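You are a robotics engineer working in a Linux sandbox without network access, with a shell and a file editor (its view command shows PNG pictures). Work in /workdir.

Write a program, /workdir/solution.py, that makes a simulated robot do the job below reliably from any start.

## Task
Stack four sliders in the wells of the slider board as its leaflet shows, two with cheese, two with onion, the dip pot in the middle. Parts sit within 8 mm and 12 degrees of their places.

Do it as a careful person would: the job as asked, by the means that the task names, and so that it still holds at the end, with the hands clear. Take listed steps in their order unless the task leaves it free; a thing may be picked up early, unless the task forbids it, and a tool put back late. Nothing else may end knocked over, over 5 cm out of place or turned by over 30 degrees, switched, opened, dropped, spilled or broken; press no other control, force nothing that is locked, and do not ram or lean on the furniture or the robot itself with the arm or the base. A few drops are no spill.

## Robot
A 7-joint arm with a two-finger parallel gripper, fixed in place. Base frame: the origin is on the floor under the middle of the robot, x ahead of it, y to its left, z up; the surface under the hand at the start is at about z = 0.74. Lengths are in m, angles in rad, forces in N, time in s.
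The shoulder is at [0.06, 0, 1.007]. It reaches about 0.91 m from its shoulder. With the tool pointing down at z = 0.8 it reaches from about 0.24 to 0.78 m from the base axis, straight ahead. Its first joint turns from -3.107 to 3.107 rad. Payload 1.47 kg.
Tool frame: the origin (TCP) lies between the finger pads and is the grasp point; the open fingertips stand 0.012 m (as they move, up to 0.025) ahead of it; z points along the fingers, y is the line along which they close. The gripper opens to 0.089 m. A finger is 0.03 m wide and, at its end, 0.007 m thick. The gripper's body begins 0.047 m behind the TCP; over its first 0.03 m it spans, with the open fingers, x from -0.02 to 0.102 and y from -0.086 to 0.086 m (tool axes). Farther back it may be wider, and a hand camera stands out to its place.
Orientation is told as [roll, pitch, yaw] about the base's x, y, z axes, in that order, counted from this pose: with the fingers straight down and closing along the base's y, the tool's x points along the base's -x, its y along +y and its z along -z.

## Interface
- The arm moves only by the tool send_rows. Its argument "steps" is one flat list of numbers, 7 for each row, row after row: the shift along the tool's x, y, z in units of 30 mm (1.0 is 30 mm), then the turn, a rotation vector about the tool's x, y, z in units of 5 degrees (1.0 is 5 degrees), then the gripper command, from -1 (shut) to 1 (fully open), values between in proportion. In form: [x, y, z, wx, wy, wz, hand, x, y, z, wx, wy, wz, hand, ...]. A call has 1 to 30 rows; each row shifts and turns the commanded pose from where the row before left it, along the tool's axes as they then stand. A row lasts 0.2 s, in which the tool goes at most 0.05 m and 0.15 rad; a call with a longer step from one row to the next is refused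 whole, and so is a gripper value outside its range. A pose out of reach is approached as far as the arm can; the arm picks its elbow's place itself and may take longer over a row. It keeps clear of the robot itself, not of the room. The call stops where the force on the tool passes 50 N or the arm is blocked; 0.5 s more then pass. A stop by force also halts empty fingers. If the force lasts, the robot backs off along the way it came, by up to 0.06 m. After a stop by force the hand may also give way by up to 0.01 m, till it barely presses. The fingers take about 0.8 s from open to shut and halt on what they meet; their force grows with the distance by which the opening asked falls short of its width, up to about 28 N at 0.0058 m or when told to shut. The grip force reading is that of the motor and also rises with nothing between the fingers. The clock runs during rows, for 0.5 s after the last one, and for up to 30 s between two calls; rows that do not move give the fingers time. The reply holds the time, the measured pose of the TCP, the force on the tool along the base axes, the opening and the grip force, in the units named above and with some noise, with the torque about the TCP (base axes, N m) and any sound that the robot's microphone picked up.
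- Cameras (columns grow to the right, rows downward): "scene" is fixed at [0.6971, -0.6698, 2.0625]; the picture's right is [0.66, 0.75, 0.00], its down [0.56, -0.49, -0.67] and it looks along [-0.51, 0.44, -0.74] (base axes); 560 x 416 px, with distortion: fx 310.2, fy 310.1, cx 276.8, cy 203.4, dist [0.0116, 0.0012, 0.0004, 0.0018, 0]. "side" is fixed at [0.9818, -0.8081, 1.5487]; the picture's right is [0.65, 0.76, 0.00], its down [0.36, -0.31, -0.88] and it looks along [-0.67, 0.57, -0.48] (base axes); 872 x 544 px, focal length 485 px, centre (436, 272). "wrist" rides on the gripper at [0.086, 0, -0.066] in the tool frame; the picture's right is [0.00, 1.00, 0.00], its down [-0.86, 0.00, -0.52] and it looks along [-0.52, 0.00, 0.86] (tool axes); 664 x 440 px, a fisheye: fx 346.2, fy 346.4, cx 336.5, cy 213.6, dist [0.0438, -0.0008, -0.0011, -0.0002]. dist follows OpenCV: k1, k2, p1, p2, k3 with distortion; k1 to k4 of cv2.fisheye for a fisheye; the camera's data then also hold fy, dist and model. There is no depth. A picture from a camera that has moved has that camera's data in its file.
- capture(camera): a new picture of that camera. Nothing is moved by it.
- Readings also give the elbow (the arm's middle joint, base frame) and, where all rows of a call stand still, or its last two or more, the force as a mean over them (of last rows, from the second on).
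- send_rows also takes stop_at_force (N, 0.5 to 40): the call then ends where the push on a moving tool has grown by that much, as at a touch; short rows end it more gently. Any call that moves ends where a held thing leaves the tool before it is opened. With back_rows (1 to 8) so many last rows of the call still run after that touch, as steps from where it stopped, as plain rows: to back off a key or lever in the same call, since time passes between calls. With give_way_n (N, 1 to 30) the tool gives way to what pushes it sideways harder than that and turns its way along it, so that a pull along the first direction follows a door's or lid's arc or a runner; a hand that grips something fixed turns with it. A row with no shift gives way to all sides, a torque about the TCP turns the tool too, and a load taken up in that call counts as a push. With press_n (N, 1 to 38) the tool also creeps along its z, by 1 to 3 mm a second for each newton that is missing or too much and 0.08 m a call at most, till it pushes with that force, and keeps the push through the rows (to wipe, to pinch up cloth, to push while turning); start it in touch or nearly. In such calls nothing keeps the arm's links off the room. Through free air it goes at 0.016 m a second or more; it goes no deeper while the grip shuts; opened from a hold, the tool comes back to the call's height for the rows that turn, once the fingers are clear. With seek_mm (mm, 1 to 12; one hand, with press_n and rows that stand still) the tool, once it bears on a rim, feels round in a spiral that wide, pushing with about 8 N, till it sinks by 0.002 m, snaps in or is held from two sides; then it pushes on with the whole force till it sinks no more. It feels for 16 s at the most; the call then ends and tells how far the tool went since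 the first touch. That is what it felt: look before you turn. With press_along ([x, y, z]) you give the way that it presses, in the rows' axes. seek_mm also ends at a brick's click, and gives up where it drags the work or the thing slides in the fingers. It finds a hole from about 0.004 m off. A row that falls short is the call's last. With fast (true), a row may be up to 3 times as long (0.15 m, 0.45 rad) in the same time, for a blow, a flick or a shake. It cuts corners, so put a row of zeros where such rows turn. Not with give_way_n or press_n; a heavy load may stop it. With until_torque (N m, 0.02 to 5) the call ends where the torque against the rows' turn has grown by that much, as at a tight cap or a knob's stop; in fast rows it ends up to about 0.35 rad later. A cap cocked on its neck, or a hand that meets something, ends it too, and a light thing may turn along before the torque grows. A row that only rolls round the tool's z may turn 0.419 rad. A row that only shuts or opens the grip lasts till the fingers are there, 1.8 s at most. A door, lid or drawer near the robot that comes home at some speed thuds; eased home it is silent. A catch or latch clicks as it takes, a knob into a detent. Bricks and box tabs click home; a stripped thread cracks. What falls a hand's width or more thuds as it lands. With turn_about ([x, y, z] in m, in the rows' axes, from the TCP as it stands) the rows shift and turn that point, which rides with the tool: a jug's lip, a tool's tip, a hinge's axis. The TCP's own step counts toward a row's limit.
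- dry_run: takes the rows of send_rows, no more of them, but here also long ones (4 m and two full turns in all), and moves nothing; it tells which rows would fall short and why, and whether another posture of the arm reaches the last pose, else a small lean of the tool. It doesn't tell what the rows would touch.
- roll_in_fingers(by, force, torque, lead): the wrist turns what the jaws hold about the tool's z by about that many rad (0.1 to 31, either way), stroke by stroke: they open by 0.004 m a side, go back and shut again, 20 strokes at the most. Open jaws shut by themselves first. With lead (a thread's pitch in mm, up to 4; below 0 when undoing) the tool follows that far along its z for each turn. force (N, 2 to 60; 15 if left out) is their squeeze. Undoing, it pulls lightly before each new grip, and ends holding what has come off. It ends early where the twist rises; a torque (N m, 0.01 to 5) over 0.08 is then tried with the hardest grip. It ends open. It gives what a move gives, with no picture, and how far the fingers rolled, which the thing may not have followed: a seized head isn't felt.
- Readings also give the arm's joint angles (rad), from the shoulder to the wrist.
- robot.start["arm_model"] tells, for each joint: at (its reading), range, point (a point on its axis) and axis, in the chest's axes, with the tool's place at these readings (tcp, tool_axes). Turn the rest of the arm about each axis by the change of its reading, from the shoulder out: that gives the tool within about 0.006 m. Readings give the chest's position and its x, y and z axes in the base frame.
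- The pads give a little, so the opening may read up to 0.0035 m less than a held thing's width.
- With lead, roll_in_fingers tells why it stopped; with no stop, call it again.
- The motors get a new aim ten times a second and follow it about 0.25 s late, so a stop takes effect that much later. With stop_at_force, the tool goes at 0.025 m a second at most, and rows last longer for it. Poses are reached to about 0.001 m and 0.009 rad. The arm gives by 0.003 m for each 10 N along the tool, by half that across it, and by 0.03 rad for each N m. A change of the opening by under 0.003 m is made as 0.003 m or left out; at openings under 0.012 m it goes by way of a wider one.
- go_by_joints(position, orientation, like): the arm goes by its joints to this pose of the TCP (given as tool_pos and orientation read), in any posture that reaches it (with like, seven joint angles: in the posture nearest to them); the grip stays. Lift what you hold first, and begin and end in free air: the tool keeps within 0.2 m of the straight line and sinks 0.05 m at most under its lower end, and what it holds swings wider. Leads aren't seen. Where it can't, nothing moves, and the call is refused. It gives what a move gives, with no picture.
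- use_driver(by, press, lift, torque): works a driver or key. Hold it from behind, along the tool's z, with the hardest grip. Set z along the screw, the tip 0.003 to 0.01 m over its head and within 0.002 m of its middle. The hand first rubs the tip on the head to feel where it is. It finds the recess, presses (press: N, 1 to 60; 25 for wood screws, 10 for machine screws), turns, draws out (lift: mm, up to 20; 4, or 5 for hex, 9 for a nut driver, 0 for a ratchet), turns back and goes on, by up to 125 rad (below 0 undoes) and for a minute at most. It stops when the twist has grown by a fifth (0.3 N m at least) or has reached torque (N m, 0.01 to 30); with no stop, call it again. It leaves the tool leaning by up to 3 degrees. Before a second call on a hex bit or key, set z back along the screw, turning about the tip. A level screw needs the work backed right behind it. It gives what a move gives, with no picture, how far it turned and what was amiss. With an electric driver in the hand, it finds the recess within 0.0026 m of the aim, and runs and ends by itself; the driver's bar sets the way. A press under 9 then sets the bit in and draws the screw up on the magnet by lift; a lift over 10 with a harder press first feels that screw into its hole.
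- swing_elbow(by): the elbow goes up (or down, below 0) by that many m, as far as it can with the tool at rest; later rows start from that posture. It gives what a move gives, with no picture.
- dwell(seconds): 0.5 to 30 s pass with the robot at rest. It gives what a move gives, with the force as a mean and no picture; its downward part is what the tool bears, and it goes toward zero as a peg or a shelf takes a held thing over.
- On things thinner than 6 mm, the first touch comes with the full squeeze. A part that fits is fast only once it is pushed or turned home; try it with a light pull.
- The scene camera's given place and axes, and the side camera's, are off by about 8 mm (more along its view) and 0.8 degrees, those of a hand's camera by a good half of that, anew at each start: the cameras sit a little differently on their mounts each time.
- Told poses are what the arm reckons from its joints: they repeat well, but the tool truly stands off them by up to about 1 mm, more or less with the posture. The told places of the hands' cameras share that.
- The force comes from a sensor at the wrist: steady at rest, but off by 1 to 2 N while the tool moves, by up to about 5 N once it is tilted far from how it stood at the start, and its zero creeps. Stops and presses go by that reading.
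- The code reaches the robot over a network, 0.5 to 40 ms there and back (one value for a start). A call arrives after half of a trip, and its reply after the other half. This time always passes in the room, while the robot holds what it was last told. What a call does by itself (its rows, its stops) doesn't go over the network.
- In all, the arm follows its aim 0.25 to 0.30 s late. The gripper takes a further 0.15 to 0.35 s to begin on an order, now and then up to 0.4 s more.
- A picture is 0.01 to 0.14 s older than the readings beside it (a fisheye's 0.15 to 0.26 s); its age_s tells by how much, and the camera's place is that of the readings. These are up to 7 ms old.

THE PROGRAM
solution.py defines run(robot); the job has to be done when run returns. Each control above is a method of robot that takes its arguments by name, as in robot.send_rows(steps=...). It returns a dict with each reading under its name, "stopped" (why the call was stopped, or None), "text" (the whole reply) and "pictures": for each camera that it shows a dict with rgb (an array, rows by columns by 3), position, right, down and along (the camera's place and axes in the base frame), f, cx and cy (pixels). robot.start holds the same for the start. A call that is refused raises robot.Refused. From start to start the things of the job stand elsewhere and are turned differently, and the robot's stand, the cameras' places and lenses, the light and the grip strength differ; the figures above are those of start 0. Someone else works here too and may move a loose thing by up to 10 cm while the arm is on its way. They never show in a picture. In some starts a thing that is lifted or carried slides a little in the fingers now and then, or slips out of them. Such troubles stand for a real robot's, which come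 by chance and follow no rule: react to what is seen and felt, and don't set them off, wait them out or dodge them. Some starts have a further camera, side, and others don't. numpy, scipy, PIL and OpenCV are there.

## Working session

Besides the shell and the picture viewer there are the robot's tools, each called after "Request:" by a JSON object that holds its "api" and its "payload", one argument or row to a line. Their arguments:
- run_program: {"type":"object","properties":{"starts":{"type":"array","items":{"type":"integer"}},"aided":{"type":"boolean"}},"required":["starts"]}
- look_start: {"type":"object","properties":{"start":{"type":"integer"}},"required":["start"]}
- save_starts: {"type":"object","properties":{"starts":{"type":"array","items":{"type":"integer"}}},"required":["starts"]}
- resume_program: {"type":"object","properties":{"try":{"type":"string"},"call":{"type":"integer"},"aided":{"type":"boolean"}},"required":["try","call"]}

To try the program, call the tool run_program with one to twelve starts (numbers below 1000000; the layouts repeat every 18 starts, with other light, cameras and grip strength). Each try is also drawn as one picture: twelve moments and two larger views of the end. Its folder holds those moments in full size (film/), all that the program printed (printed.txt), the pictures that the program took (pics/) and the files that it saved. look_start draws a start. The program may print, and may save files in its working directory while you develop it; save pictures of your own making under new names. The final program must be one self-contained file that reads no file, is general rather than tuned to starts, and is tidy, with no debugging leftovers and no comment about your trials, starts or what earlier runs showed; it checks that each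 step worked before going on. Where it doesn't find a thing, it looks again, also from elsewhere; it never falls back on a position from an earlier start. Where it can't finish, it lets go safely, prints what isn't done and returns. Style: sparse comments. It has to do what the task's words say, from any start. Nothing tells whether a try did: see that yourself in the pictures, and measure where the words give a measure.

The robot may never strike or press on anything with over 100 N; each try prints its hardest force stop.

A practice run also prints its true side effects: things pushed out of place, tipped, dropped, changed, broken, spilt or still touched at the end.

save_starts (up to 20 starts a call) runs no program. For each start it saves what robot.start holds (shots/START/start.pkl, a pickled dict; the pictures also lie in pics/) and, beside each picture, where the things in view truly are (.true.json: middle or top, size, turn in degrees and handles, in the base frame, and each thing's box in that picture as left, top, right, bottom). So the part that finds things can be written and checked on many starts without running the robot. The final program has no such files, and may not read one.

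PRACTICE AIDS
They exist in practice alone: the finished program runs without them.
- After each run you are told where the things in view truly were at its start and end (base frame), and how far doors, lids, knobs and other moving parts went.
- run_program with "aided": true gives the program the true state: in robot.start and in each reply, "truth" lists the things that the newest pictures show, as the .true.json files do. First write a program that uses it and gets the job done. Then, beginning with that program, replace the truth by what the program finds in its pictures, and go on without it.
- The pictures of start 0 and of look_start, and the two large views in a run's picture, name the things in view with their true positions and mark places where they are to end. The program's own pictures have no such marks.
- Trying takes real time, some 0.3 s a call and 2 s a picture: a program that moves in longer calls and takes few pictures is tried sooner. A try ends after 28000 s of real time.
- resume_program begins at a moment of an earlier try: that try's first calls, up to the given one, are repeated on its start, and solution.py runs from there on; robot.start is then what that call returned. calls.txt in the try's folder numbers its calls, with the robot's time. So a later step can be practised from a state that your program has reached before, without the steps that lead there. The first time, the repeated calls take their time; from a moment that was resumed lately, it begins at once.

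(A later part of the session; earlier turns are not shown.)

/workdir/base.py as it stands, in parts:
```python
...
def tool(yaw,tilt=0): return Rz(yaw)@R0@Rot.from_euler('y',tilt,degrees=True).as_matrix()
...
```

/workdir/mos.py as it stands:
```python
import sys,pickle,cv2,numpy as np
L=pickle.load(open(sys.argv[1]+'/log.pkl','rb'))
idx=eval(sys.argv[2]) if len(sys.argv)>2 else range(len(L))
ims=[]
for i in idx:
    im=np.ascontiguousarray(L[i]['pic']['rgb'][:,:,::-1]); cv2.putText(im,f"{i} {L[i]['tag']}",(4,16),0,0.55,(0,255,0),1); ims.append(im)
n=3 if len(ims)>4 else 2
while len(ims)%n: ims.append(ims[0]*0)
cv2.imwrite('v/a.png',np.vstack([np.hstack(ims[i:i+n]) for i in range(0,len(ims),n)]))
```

View /workdir/v/a.png

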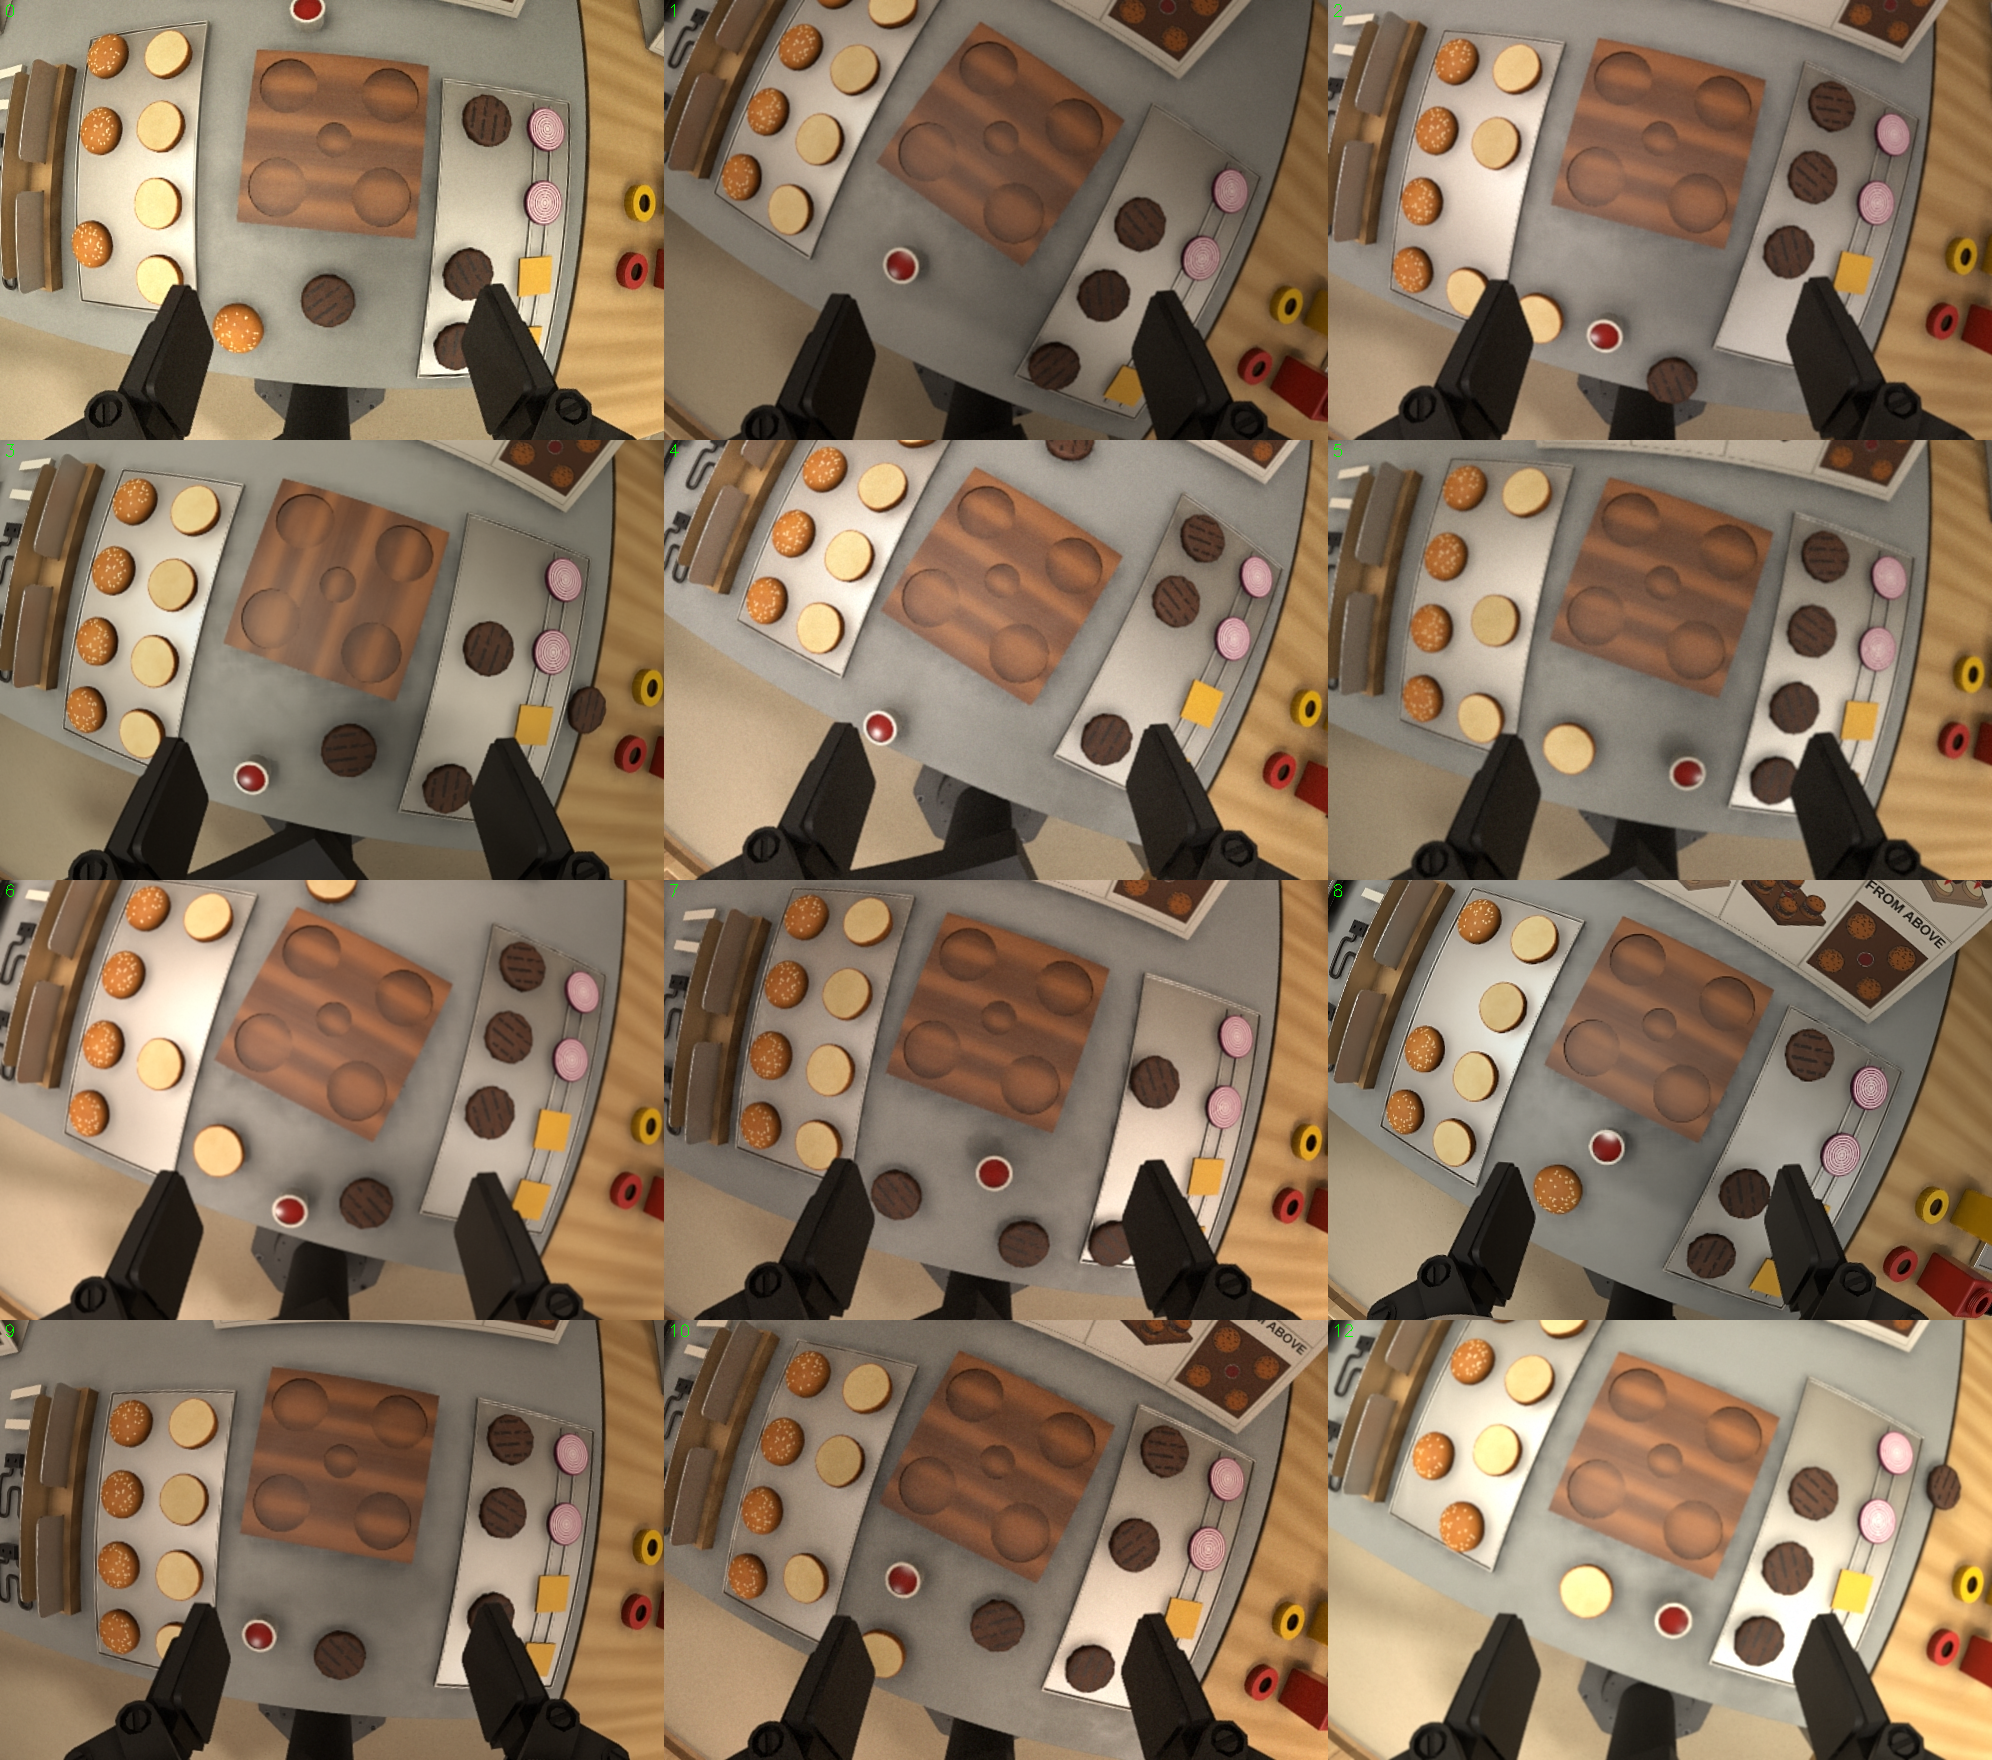

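```bash
cd /workdir; cat > st1.py <<'E'
import pickle,cv2,numpy as np,glob,json
import matplotlib
E
python st1.py 2>&1 | tail -1
cat > st1.py <<'E'
import pickle,cv2,numpy as np,glob,json
def proj(p,P):
    R=np.array([p['right'],p['down'],p['along']]); c=(P-np.array(p['position']))@R.T
    r=np.hypot(c[...,0],c[...,1])+1e-9; t=np.arctan2(r,c[...,2]); k=p['dist']
    td=t*(1+k[0]*t**2+k[1]*t**4+k[2]*t**6+k[3]*t**8)
    return np.stack([p['cx']+p['f']*td*c[...,0]/r,p['cy']+p['fy']*td*c[...,1]/r],-1)
for s in [0,1,2,3,4,5,6,7,8,9,10,12]:
    L=pickle.load(open(f'runs/006_start{s}/log.pkl','rb'))
    p=L[2]['pic']
    print(s,'foot',L[0]['truth'][0]['foot_top_z'],p['f'],p['fy'],p['cx'],p['cy'],p['dist'],p['rgb'].shape, 'mount',np.round(L[2]['R'].T@(p['position']-L[2]['p'])*1000,1),np.round(L[2]['R'].T@p['along'],3),np.round(L[2]['R'].T@p['right'],3))
    out=[]
    for l in L[:13:2]:
        im=cv2.blur(l['pic']['rgb'],(5,5)).astype(float)[:260].reshape(-1,3)
        sat=(im.max(1)-im.min(1))/im.max(1).clip(1); ok=(sat<0.25)&(im.max(1)<240)&(im.min(1)>50)
        m=np.median(im[ok],0); lg=np.log(im[ok]); out.append('%3d %5.2f %5.2f|'%(m[1],np.median(lg[:,0]-lg[:,1]),np.median(lg[:,1]-lg[:,2])))
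    print('   ',*out)
print(L[0]['pic'].keys()); print(L[0]['pic']['position'],L[0]['pic']['right'])
E
python st1.py; grep -h -E "hover|carry|lift" runs/007_start13/trace.txt | cut -c1-110 | awk 'NR%3==0' ; grep -h -E "hover" runs/007_start15/trace.txt | cut -c1-110; grep -B2 -A6 -E "left the" runs/007_start17/trace.txt | cut -c1-200 | head -30
```

```text
ModuleNotFoundError: No module named 'matplotlib'
0 foot [0.74, 0.757] 346.2 346.4 336.5 213.6 [ 0.0438 -0.0008 -0.0011 -0.0002] (440, 664, 3) mount [ 86.1  -0.9 -67.1] [-0.518  0.     0.855] [0. 1. 0.]
    153  0.04  0.13| 153  0.04  0.14| 142  0.04  0.14| 144  0.04  0.13| 144  0.04  0.13| 152  0.04  0.13| 183  0.05  0.13|
1 foot [0.74, 0.757] 346.2 346.4 336.5 213.6 [ 0.0438 -0.0008 -0.0011 -0.0002] (440, 664, 3) mount [ 85.6  -0.2 -67. ] [-0.518  0.001  0.856] [ 0.001  1.    -0.001]
    119  0.08  0.11| 108  0.08  0.11| 115  0.08  0.12| 107  0.08  0.11| 131  0.08  0.11| 113  0.08  0.11| 105  0.08  0.11|
2 foot [0.74, 0.757] 346.2 346.4 336.5 213.6 [ 0.0438 -0.0008 -0.0011 -0.0002] (440, 664, 3) mount [ 85.6   0.3 -67. ] [-0.518  0.     0.856] [-0.001  1.    -0.001]
    149  0.07  0.08| 136  0.07  0.08| 123  0.07  0.08| 137  0.06  0.08| 137  0.08  0.08| 145  0.07  0.08| 150  0.08  0.08|
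3 foot [0.74, 0.757] 346.2 346.4 336.5 213.6 [ 0.0438 -0.0008 -0.0011 -0.0002] (440, 664, 3) mount [ 86.   -0.9 -66.8] [-0.516  0.002  0.857] [ 0.001  1.    -0.002]
    140  0.05  0.12| 139  0.04  0.12| 134  0.04  0.12| 119  0.04  0.12| 140  0.04  0.11| 130  0.05  0.12| 125  0.04  0.12|
4 foot [0.74, 0.757] 346.2 346.4 336.5 213.6 [ 0.0438 -0.0008 -0.0011 -0.0002] (440, 664, 3) mount [ 87.6   0.3 -66.1] [-0.517 -0.002  0.856] [-0.     1.     0.002]
    158  0.06  0.08| 153  0.06  0.08| 155  0.06  0.08| 158  0.05  0.07| 178  0.05  0.08| 162  0.06  0.09| 157  0.06  0.08|
5 foot [0.74, 0.757] 346.2 346.4 336.5 213.6 [ 0.0438 -0.0008 -0.0011 -0.0002] (440, 664, 3) mount [ 86.1   0.6 -66.7] [-0.518 -0.001  0.855] [0.    1.    0.002]
    131  0.05  0.10| 128  0.06  0.10| 113  0.06  0.10| 117  0.05  0.09| 115  0.05  0.09| 121  0.05  0.09| 128  0.05  0.09|
6 foot [0.74, 0.757] 346.2 346.4 336.5 213.6 [ 0.0438 -0.0008 -0.0011 -0.0002] (440, 664, 3) mount [ 87.2  -0.3 -66.2] [-0.517 -0.001  0.856] [0.    1.    0.001]
    142  0.09  0.10| 139  0.08  0.10| 128  0.09  0.10| 122  0.08  0.10| 125  0.09  0.10| 136  0.09  0.10| 143  0.10  0.10|
7 foot [0.74, 0.757] 346.2 346.4 336.5 213.6 [ 0.0438 -0.0008 -0.0011 -0.0002] (440, 664, 3) mount [ 86.5   0.8 -66.5] [-0.517 -0.002  0.856] [-0.001  1.     0.001]
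    119  0.09  0.10| 121  0.10  0.11| 114  0.10  0.11| 126  0.09  0.10| 117  0.09  0.10| 124  0.09  0.10| 150  0.10  0.10|
8 foot [0.74, 0.757] 346.2 346.4 336.5 213.6 [ 0.0438 -0.0008 -0.0011 -0.0002] (440, 664, 3) mount [ 87.    0.2 -66.4] [-0.517  0.001  0.856] [ 0.001  1.    -0.   ]
    117  0.03  0.07| 136  0.04  0.08| 144  0.04  0.08| 121  0.03  0.08| 130  0.03  0.08| 127  0.04  0.08| 133  0.03  0.07|
9 foot [0.74, 0.757] 346.2 346.4 336.5 213.6 [ 0.0438 -0.0008 -0.0011 -0.0002] (440, 664, 3) mount [ 86.5  -0.7 -66.8] [-0.517 -0.     0.856] [0.001 1.    0.001]
    119  0.09  0.12| 113  0.09  0.12| 114  0.09  0.12| 137  0.09  0.12| 119  0.09  0.12| 142  0.10  0.12| 134  0.10  0.12|
10 foot [0.74, 0.757] 346.2 346.4 336.5 213.6 [ 0.0438 -0.0008 -0.0011 -0.0002] (440, 664, 3) mount [ 86.5   0.6 -66.3] [-0.518 -0.     0.856] [0.001 1.    0.001]
    102  0.12  0.13| 107  0.11  0.13| 116  0.10  0.13| 126  0.10  0.13| 105  0.11  0.13| 109  0.11  0.13| 148  0.11  0.13|
12 foot [0.74, 0.757] 346.2 346.4 336.5 213.6 [ 0.0438 -0.0008 -0.0011 -0.0002] (440, 664, 3) mount [ 86.3   0.8 -66.7] [-0.518 -0.001  0.855] [-0.     1.     0.001]
    170  0.03  0.10| 176  0.03  0.11| 185  0.04  0.11| 179  0.03  0.10| 167  0.03  0.11| 161  0.04  0.11| 169  0.05  0.10|
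dict_keys(['position', 'right', 'down', 'along', 'f', 'cx', 'cy', 'fy', 'dist', 'model', 'age_s', 'rgb'])
[0.1728 0.5327 1.1497] [ 0.9787 -0.2055 -0.0049]
hover t 11.9 dip pot inhand [ 1.2 -0.7 25.8] tilt 1 gf 6.6 w 0.0348 F [-0.2, -0.3, 0.0] 
hover t 29.4 bun base inhand [-0.3 -0.8 19.4] tilt 0 gf 5.0 w 0.0551 F [0.0, -0.2, 0.3] 
hover t 45.7 bun base inhand [ 0.7 -0.4 19.8] tilt 0 gf 4.5 w 0.0548 F [0.1, -0.3, 0.3] 
lift t 69.4 bun base inhand [ 1.1 -0.2 20.5] tilt 1 gf 3.4 w 0.0548 F [0.4, -0.2, -0.4] 
lift t 86.7 bun base inhand [-27.7  -2.1  72.5] tilt 0 gf 0.0 w 0.0533 F [0.2, -0.4, 0.0] stopped in row 3: th
hover t 97.5 bun base inhand [-6.6 -0.8 24.1] tilt 0 gf 2.0 w 0.0544 F [0.3, -0.3, 0.3] 
hover t 113.9 grilled patty inhand [ 0.2 -0.4 17.7] tilt 0 gf 4.1 w 0.0548 F [0.2, -0.5, -0.1] 
hover t 130.1 grilled patty inhand [ 0.2 -0.2 17.5] tilt 0 gf 3.9 w 0.0544 F [0.4, -0.1, -0.3] 
hover t 146.2 grilled patty inhand [-1.6 -0.1 16.5] tilt 0 gf 4.9 w 0.0544 F [0.1, -0.1, -0.5] 
hover t 163.2 grilled patty inhand [-1.6 -0.7 18.5] tilt 0 gf 5.4 w 0.0544 F [0.1, -0.4, 0.0] 
hover t 179.7 onion slice inhand [-1.8 -0.1 17.6] tilt 1 gf 5.5 w 0.0477 F [0.0, -0.3, 0.4] 
hover t 196.2 cheese square inhand [-1.2 -0.5 20.3] tilt 0 gf 4.6 w 0.0437 F [-0.2, -0.6, 0.1] 
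hover t 212.1 cheese square inhand [-0.8 -0.3 19.5] tilt 0 gf 4.0 w 0.0437 F [-0.2, -0.9, 0.2] 
hover t 228.7 bun top inhand [ 2.1  0.  12.4] tilt 0 gf 2.4 w 0.0548 F [-0.3, -0.5, 0.0] 
hover t 244.3 bun top inhand [-0.4  0.1 12.1] tilt 0 gf 4.0 w 0.0551 F [-0.2, -0.8, 0.1] 
hover t 261.5 bun top inhand [ 1.1  0.4 13.5] tilt 0 gf 3.7 w 0.0548 F [0.1, 0.0, -0.1] 
hover t 11.4 dip pot inhand [-0.1 -0.3 21.3] tilt 0 gf 7.6 w 0.0355 F [0.3, -0.3, -0.5] 
hover t 28.6 bun base inhand [-3.7 -0.7 25.4] tilt 2 gf 2.0 w 0.054 F [0.2, 0.3, -0.2] 
hover t 45.0 bun base inhand [-6.  -0.6 21.9] tilt 1 gf 4.0 w 0.0548 F [-0.3, 0.2, -0.1] 
hover t 60.5 bun base inhand [-1.7  0.1 19.7] tilt 1 gf 4.8 w 0.0544 F [0.0, 0.0, 0.2] 
hover t 77.1 bun base inhand [-5.6  0.3 22.3] tilt 0 gf 2.6 w 0.0544 F [0.1, -0.2, 0.1] 
hover t 92.8 grilled patty inhand [-3.8 -0.  19.6] tilt 0 gf 4.5 w 0.0544 F [-0.1, -0.3, -0.2] 
hover t 108.9 grilled patty inhand [-4.2 -0.  20.6] tilt 0 gf 2.7 w 0.0544 F [-0.1, -0.3, 0.0] 
hover t 124.5 grilled patty inhand [-0.4 -0.3 18.2] tilt 0 gf 3.6 w 0.0548 F [0.3, 0.0, 0.0] 
hover t 140.3 grilled patty inhand [-2.6 -0.2 19.4] tilt 0 gf 3.9 w 0.054 F [-0.1, -0.1, -0.6] 
hover t 157.5 onion slice inhand [-3.   0.1 24.9] tilt 3 gf 3.9 w 0.0475 F [0.2, -0.5, -0.2] 
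hover t 173.6 cheese square inhand [-0.7 -0.1 21.2] tilt 1 gf 3.1 w 0.0437 F [0.0, -0.4, 0.1] 
hover t 189.8 cheese square inhand [-0.4  0.  21.1] tilt 0 gf 3.3 w 0.0437 F [0.0, -0.4, 0.1] 
hover t 206.6 bun top inhand [-2.9 -0.3 14.6] tilt 0 gf 3.9 w 0.0552 F [0.2, -0.4, 0.1] 
hover t 224.5 bun top inhand [-0.3 -0.3 13. ] tilt 0 gf 4.2 w 0.0548 F [0.4, -0.2, -0.3] 
hover t 241.7 bun top inhand [-2.1 -0.1 13.5] tilt 0 gf 2.5 w 0.0544 F [0.2, -0.2, -0.2] 
RESULT bun base (-1, -1) tilt 0 err 0.8 [0.752, 0.768] 0
grip t 71.1 bun base inhand [-7.2 -0.3 22.2] tilt 0 gf 10.5 w 0.054 F [0.0, -0.1, 0.4] 
lift t 73.0 bun base inhand [-31.2   2.2  70.6] tilt 0 gf 0.0 w 0.0531 F [0.0, 0.1, 0.2] stopped in row 3: the held thing left the tool; the commanded pose is now the measured one
open t 75.2 bun base inhand [-30.8   2.3  70.3] tilt 0 gf 0.2 w 0.068 F [-0.2, 0.0, 0.0] 
RESULT bun base (-1, 1) tilt 22 err 190.8 [0.744, 0.76] 0
grip t 79.9 bun base inhand [-7.9  0.6 23.1] tilt 0 gf 3.3 w 0.0544 F [-0.2, 0.1, 0.0] 
lift t 81.2 bun base inhand [-8.   0.6 23.3] tilt 0 gf 3.5 w 0.0544 F [0.1, -0.1, -0.1] 
carry t 83.5 bun base inhand [-8.6  0.2 23.3] tilt 0 gf 3.4 w 0.0544 F [0.1, 0.0, -0.3] 
hover t 84.6 bun base inhand [-8.6  0.2 23.3] tilt 0 gf 2.9 w 0.0544 F [0.1, 0.0, -0.3] 
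--
RESULT grilled patty (-1, -1) tilt 0 err 0.8 [0.768, 0.782] 0
grip t 144.1 grilled patty inhand [-1.2  0.1 17.7] tilt 0 gf 4.7 w 0.0536 F [-0.3, 0.5, 0.2] 
lift t 146.1 grilled patty inhand [-1.5  0.1 74.4] tilt 0 gf 0.1 w 0.0433 F [0.1, 0.2, -0.2] stopped in row 3: the held thing left the tool; the commanded pose is now the measured one
open t 148.1 grilled patty inhand [-1.4  0.1 74.3] tilt 0 gf 0.0 w 0.068 F [0.0, 0.2, -0.3] 
RESULT grilled patty (-1, 1) tilt 0 err 383.6 [0.74, 0.754] 0
grip t 152.9 grilled patty inhand [ 0.2  0.3 17.9] tilt 0 gf 3.9 w 0.054 F [-0.3, 0.0, 0.2] 
lift t 154.0 grilled patty inhand [-0.1 -0.2 17.9] tilt 0 gf 3.6 w 0.054 F [-0.4, 0.1, -0.9] 
carry t 158.0 grilled patty inhand [ 0.  -0.  17.8] tilt 0 gf 3.4 w 0.054 F [-0.3, -0.2, -0.6] 
hover t 159.1 grilled patty inhand [-0.1  0.  17.8] tilt 0 gf 3.8 w 0.054 F [-0.4, -0.2, -0.5] 
--
open t 231.3 bun top inhand [ 1.5  0.5 12.6] tilt 0 gf 0.1 w 0.0685 F [0.1, -0.3, 0.1] 
RESULT bun top (1, -1) tilt 0 err 0.8 [0.789, 0.813] 0
grip t 238.7 bun top inhand [-0.  -0.  12.7] tilt 0 gf 1.7 w 0.0548 F [-0.1, 0.2, -0.2] stopped in row 1: the held thing left the tool; the commanded pose is now the measured one
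lift t 240.4 bun top inhand [-0.3 -0.  12.2] tilt 0 gf 4.5 w 0.0544 F [-0.1, -0.1, -0.2] 
carry t 243.6 bun top inhand [-0.   0.7 12.1] tilt 0 gf 4.6 w 0.0544 F [-0.1, 0.2, -0.1] 
hover t 244.7 bun top inhand [-0.   0.7 12. ] tilt 0 gf 3.8 w 0.0544 F [0.1, 0.2, -0.2] 
near t 245.6 bun top inhand [ 0.   0.3 12.3] tilt 0 gf 4.9 w 0.0544 F [-0.3, -0.1, -0.1] 
set t 247.7 bun top inhand [-0.5  0.4 12.6] tilt 0 gf 4.3 w 0.0544 F [0.1, 0.1, 0.8] stopped in row 7: the force on the tool changed by as much as was asked; the commanded pose now lies on the row's l
open t 249.9 bun top inhand [-0.5  0.4 12.7] tilt 0 gf 0.0 w 0.068 F [0.1, 0.1, 0.0] 
```

```bash
cd /workdir; cat > st2.py <<'E'
import pickle,numpy as np
from base import *
np.set_printoptions(suppress=True,linewidth=200)
for s in [4,6]:
    L=pickle.load(open(f'runs/006_start{s}/log.pkl','rb'))
    for l in L:
        p=l['pic']; R=l['R']; C=tool(*l['q'][3:])
        print(s,l['tag'][:6].ljust(6),'cam-meas',np.round(p['position']-l['p']-R@[.086,0,-.066],4)*1000,'cam-cmd',np.round(p['position']-l['q'][:3]-C@[.086,0,-.066],4)*1000,'meas-cmd',np.round(l['p']-l['q'][:3],4)*1000, np.round(Rot.from_matrix(R@C.T).as_rotvec()*1000,1),np.round((R.T@p['along']-[-.5176,0,.8556])*1000,1))
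E
python st2.py
```

```text
4 search cam-meas [0.6 0.9 1. ] cam-cmd [0.1 0.7 1.1] meas-cmd [-0.5 -0.2  0.1] [-0.7  0.  -1. ] [ 1.5 -1.3  0.9]
4 over   cam-meas [1.  1.  0.5] cam-cmd [1.2 0.6 0.5] meas-cmd [-0.  -0.3 -0.1] [ 0.9  1.5 -0.6] [ 0.3 -2.1  0.2]
4 over   cam-meas [0.8 1.2 0.8] cam-cmd [0.7 1.  0.9] meas-cmd [-0.3 -0.1  0. ] [ 0.9  1.5 -0.6] [ 0.5 -1.5  0.3]
4 over   cam-meas [1.  1.3 0.6] cam-cmd [1.1 1.  0.5] meas-cmd [-0.1 -0.2 -0.2] [ 0.9  1.5 -0.6] [ 0.2 -1.6  0.1]
4 cal    cam-meas [0.8 1.  0.8] cam-cmd [1.  0.9 0.3] meas-cmd [ 0.  -0.1 -0.4] [-1.2  0.5 -3.6] [ 0.6 -2.   0.3]
4 cal    cam-meas [1.  0.8 0.5] cam-cmd [0.4 1.4 0.7] meas-cmd [-0.8  0.6  0.4] [0.4 2.  0.5] [-0.2  0.3 -0.1]
4 cal    cam-meas [0.2 1.2 0.4] cam-cmd [-0.   1.2  0.6] meas-cmd [-0.5 -0.2  0. ] [ 1.   1.7 -2.8] [2.1 0.8 1.3]
4 bun to cam-meas [0.5 0.9 0.7] cam-cmd [0.6 1.  0.3] meas-cmd [ 0.   0.4 -0.6] [ 2.9  0.7 -1. ] [ 2.3 -1.7  1.4]
4 bun ba cam-meas [0.8 1.  0.8] cam-cmd [1.1 1.2 1.1] meas-cmd [0.1 0.1 0.4] [-0.6  3.4  1.5] [ 1.2 -2.1  0.7]
4 dip po cam-meas [0.9 1.4 0.5] cam-cmd [ 0.6  1.3 -0.1] meas-cmd [-0.5 -0.2 -0.4] [-2.1 -1.8 -4.1] [ 2.3 -1.5  1.3]
4 grille cam-meas [0.6 1.2 0.7] cam-cmd [0.9 0.8 1. ] meas-cmd [ 0.2 -0.2  0.2] [ 1.9 -0.5 -2.6] [ 1.2 -1.8  0.6]
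4 onion  cam-meas [0.6 1.3 1. ] cam-cmd [0.1 0.9 0.5] meas-cmd [-0.5 -0.5 -0.3] [-1.6  1.3  0.6] [ 1.2 -1.9  0.6]
4 cheese cam-meas [1.1 1.  0.5] cam-cmd [0.5 0.7 0.1] meas-cmd [-0.6 -0.5 -0.2] [-2.8 -0.  -0.3] [-0.2 -1.5 -0.2]
6 search cam-meas [0.4 1.5 0.9] cam-cmd [-0.2  1.4  1.6] meas-cmd [-0.5  0.3  0.5] [ 3.2 -1.9 -1.4] [-0.6 -1.3 -0.4]
6 over   cam-meas [0.  1.3 0.8] cam-cmd [-0.8  1.3  0.8] meas-cmd [-0.7 -0.  -0.1] [-0.6 -1.7 -2.4] [-0.5 -1.2 -0.2]
6 over   cam-meas [0.2 1.  0.7] cam-cmd [0.  0.9 1. ] meas-cmd [-0.1 -0.1  0.2] [ 0.3 -0.1  0.5] [ 0.2 -0.8  0.1]
6 over   cam-meas [0.1 1.3 0.6] cam-cmd [-0.1  1.1 -0. ] meas-cmd [-0.1 -0.2 -0.7] [ 0.3 -0.1  0.5] [-0.  -1.5  0. ]
6 cal    cam-meas [0.3 1.  0.7] cam-cmd [-0.5  0.8  0.7] meas-cmd [-0.5  0.  -0.1] [ 2.4 -1.3  2.5] [-0.  -1.5  0. ]
6 cal    cam-meas [0.5 0.4 0.9] cam-cmd [-0.2  1.   0.7] meas-cmd [-0.5  0.2 -0.5] [-3.1 -3.2  2.6] [-0.8 -0.2 -0.5]
6 cal    cam-meas [-0.3  1.2  0.7] cam-cmd [-0.8  1.8  0.2] meas-cmd [-0.5  0.3 -0.3] [-4.4  0.9  0.2] [2.  0.1 1.2]
6 bun to cam-meas [0.4 1.6 0.5] cam-cmd [-0.5  1.5 -0.8] meas-cmd [-0.7 -0.2 -1.1] [-1.4 -2.4  0.4] [ 1.4 -2.   1. ]
6 bun ba cam-meas [-0.   1.6  0.7] cam-cmd [-0.3  1.8  0. ] meas-cmd [-0.4 -0.1 -0.4] [-3.3  3.1  0.2] [0.3 0.1 0.2]
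6 dip po cam-meas [0.3 1.7 0.3] cam-cmd [-0.9  1.4  0. ] meas-cmd [-0.9 -0.3 -0.5] [ 1.1 -2.6  1.9] [-0.7 -2.1 -0.4]
6 grille cam-meas [0.1 1.1 0.3] cam-cmd [ 0.2  0.8 -0.3] meas-cmd [-0.2 -0.4 -0.3] [-2.2  3.9 -0.9] [ 0.9 -0.7  0.6]
6 onion  cam-meas [0.2 1.4 0.7] cam-cmd [-0.4  1.5  0.2] meas-cmd [-0.6 -0.2 -0.2] [-2.3  2.   2.6] [ 0.1 -0.8  0.1]
6 cheese cam-meas [0.3 1.3 0.6] cam-cmd [-0.3  1.6  0.1] meas-cmd [-0.7  0.1 -0.3] [-3.6 -0.1 -0.4] [-0.8  0.5 -0.5]
```

```bash
cd /workdir; cat > m3.py <<'E'
import sys,pickle,cv2,numpy as np
from st0 import proj
rows=[]
for s in [0,3,12]:
    L=pickle.load(open(f'runs/006_start{s}/log.pkl','rb')); r=[]
    for l in L[7:13]:
        ts=[t for t in l['truth'] if t['name']==l['tag']]; t=min(ts,key=lambda t:np.hypot(*(np.array(t['centre'][:2])-l['p'][:2])))
        uv=proj(l['pic'],np.array(t['centre']))
        c=cv2.getRectSubPix(np.ascontiguousarray(l['pic']['rgb'][:,:,::-1]),(160,160),tuple(map(float,uv)))
        r.append(cv2.resize(c,None,fx=2,fy=2,interpolation=cv2.INTER_CUBIC))
    rows.append(np.hstack(r))
cv2.imwrite('v/a.png',np.vstack(rows))
E
sed -n 1,6p st1.py > st0.py; python m3.py; python mos.py runs/007_start15 "[0,2,10,18,20,24,26,27,31]"; cp v/a.png v/b.png; python m3.py
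```

```text
Traceback (most recent call last):
  File "/workdir/mos.py", line 6, in <module>
    im=np.ascontiguousarray(L[i]['pic']['rgb'][:,:,::-1]); cv2.putText(im,f"{i} {L[i]['tag']}",(4,16),0,0.55,(0,255,0),1); ims.append(im)
                            ~^^^
IndexError: list index out of range
```

View /workdir/v/a.png

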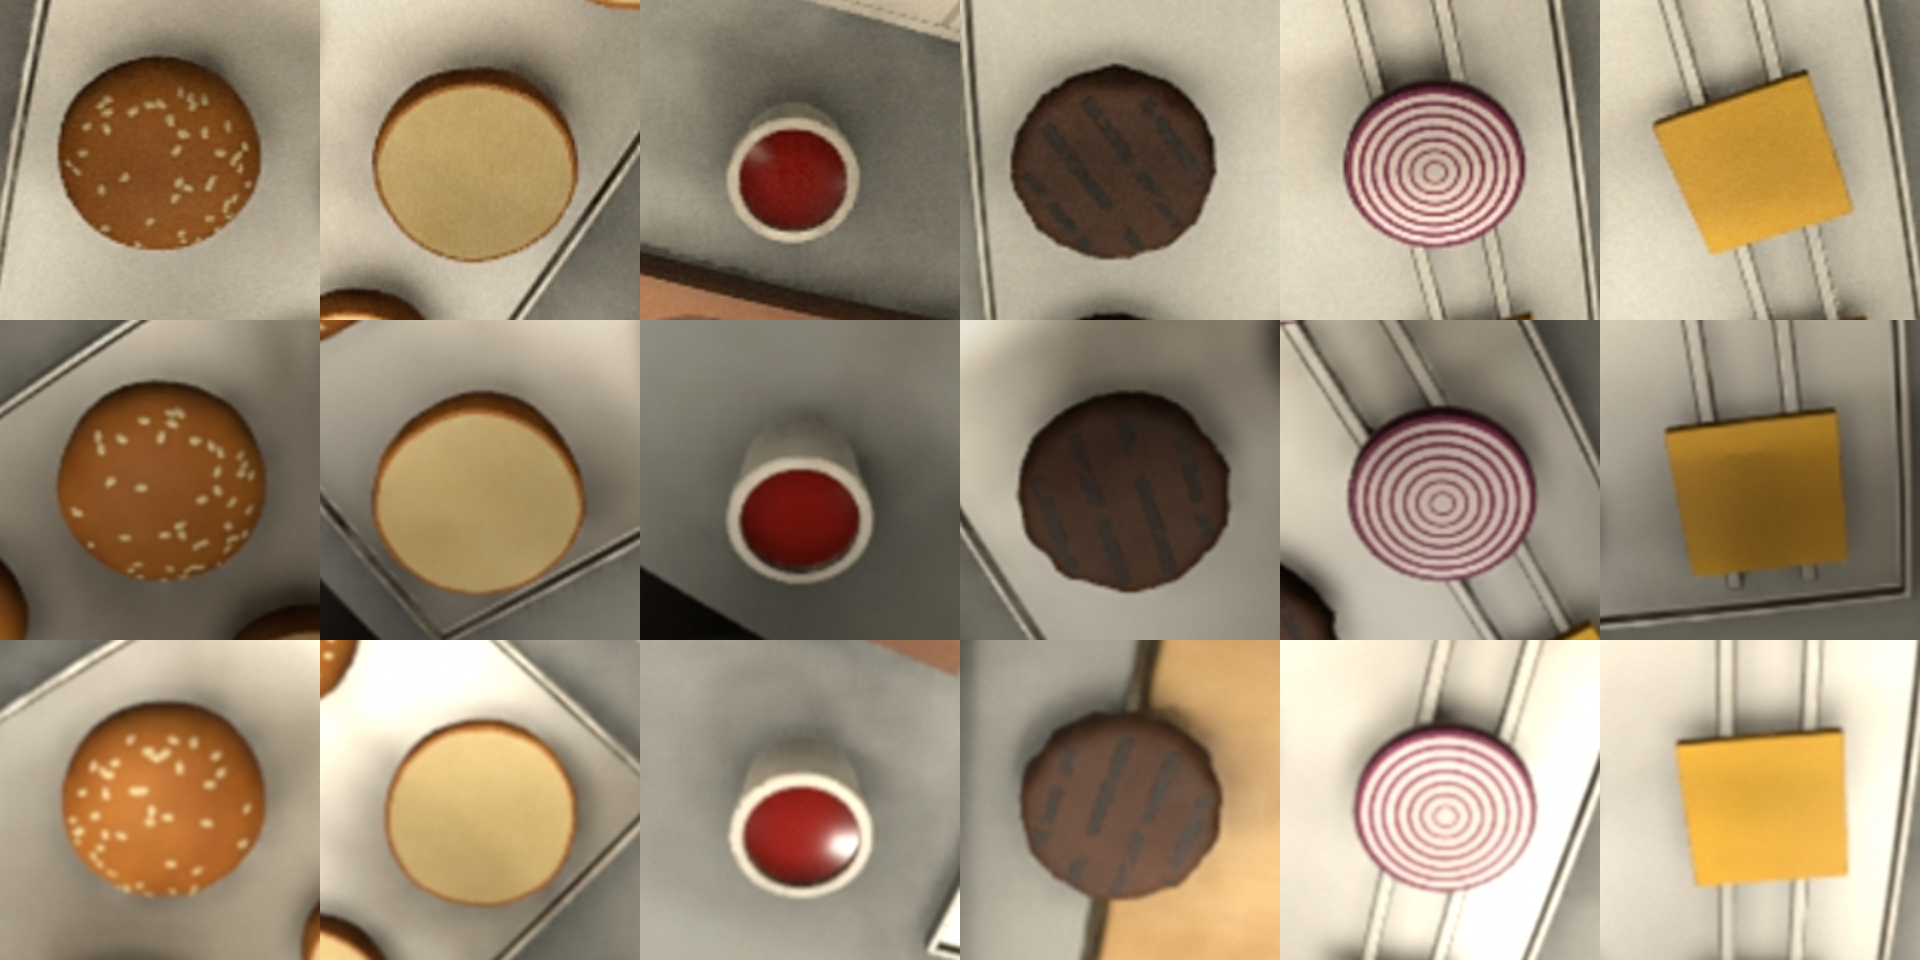

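View /workdir/v/b.png

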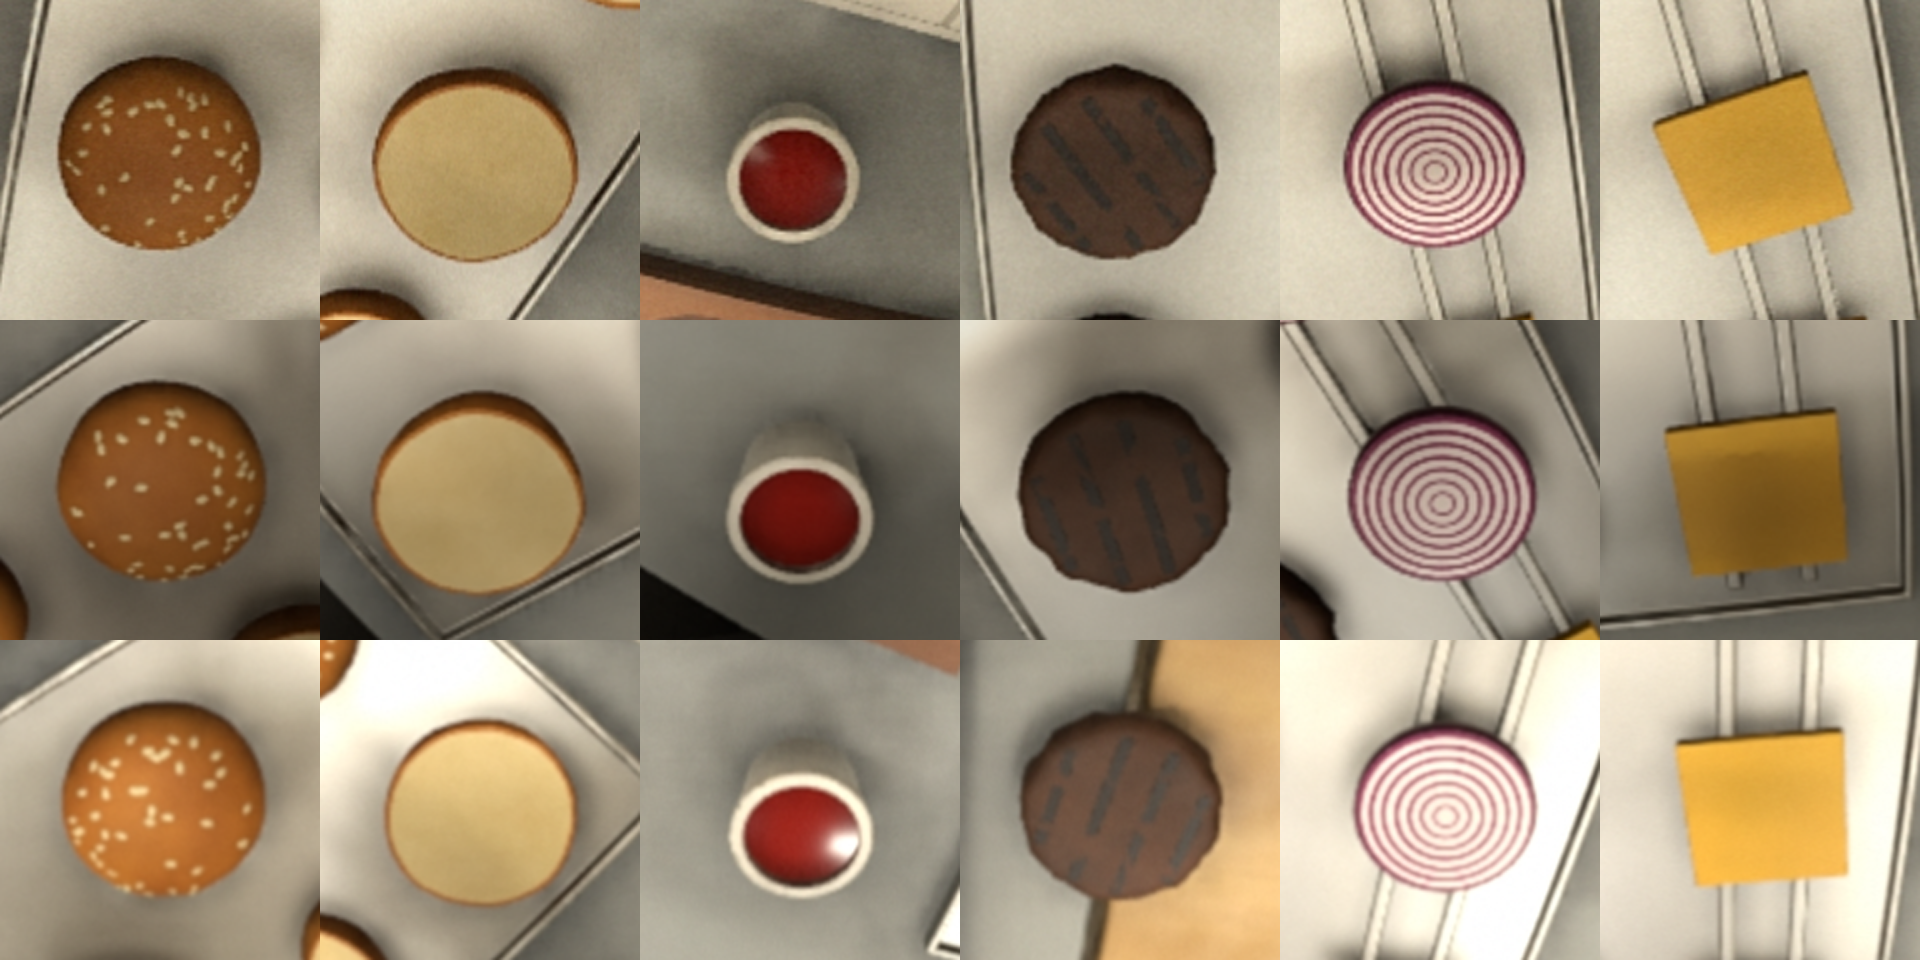

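```bash
cd /workdir; python mos.py runs/007_start15 "[0,2,10,18,20,26,27,28,29]"
```

```text
(no output)
```

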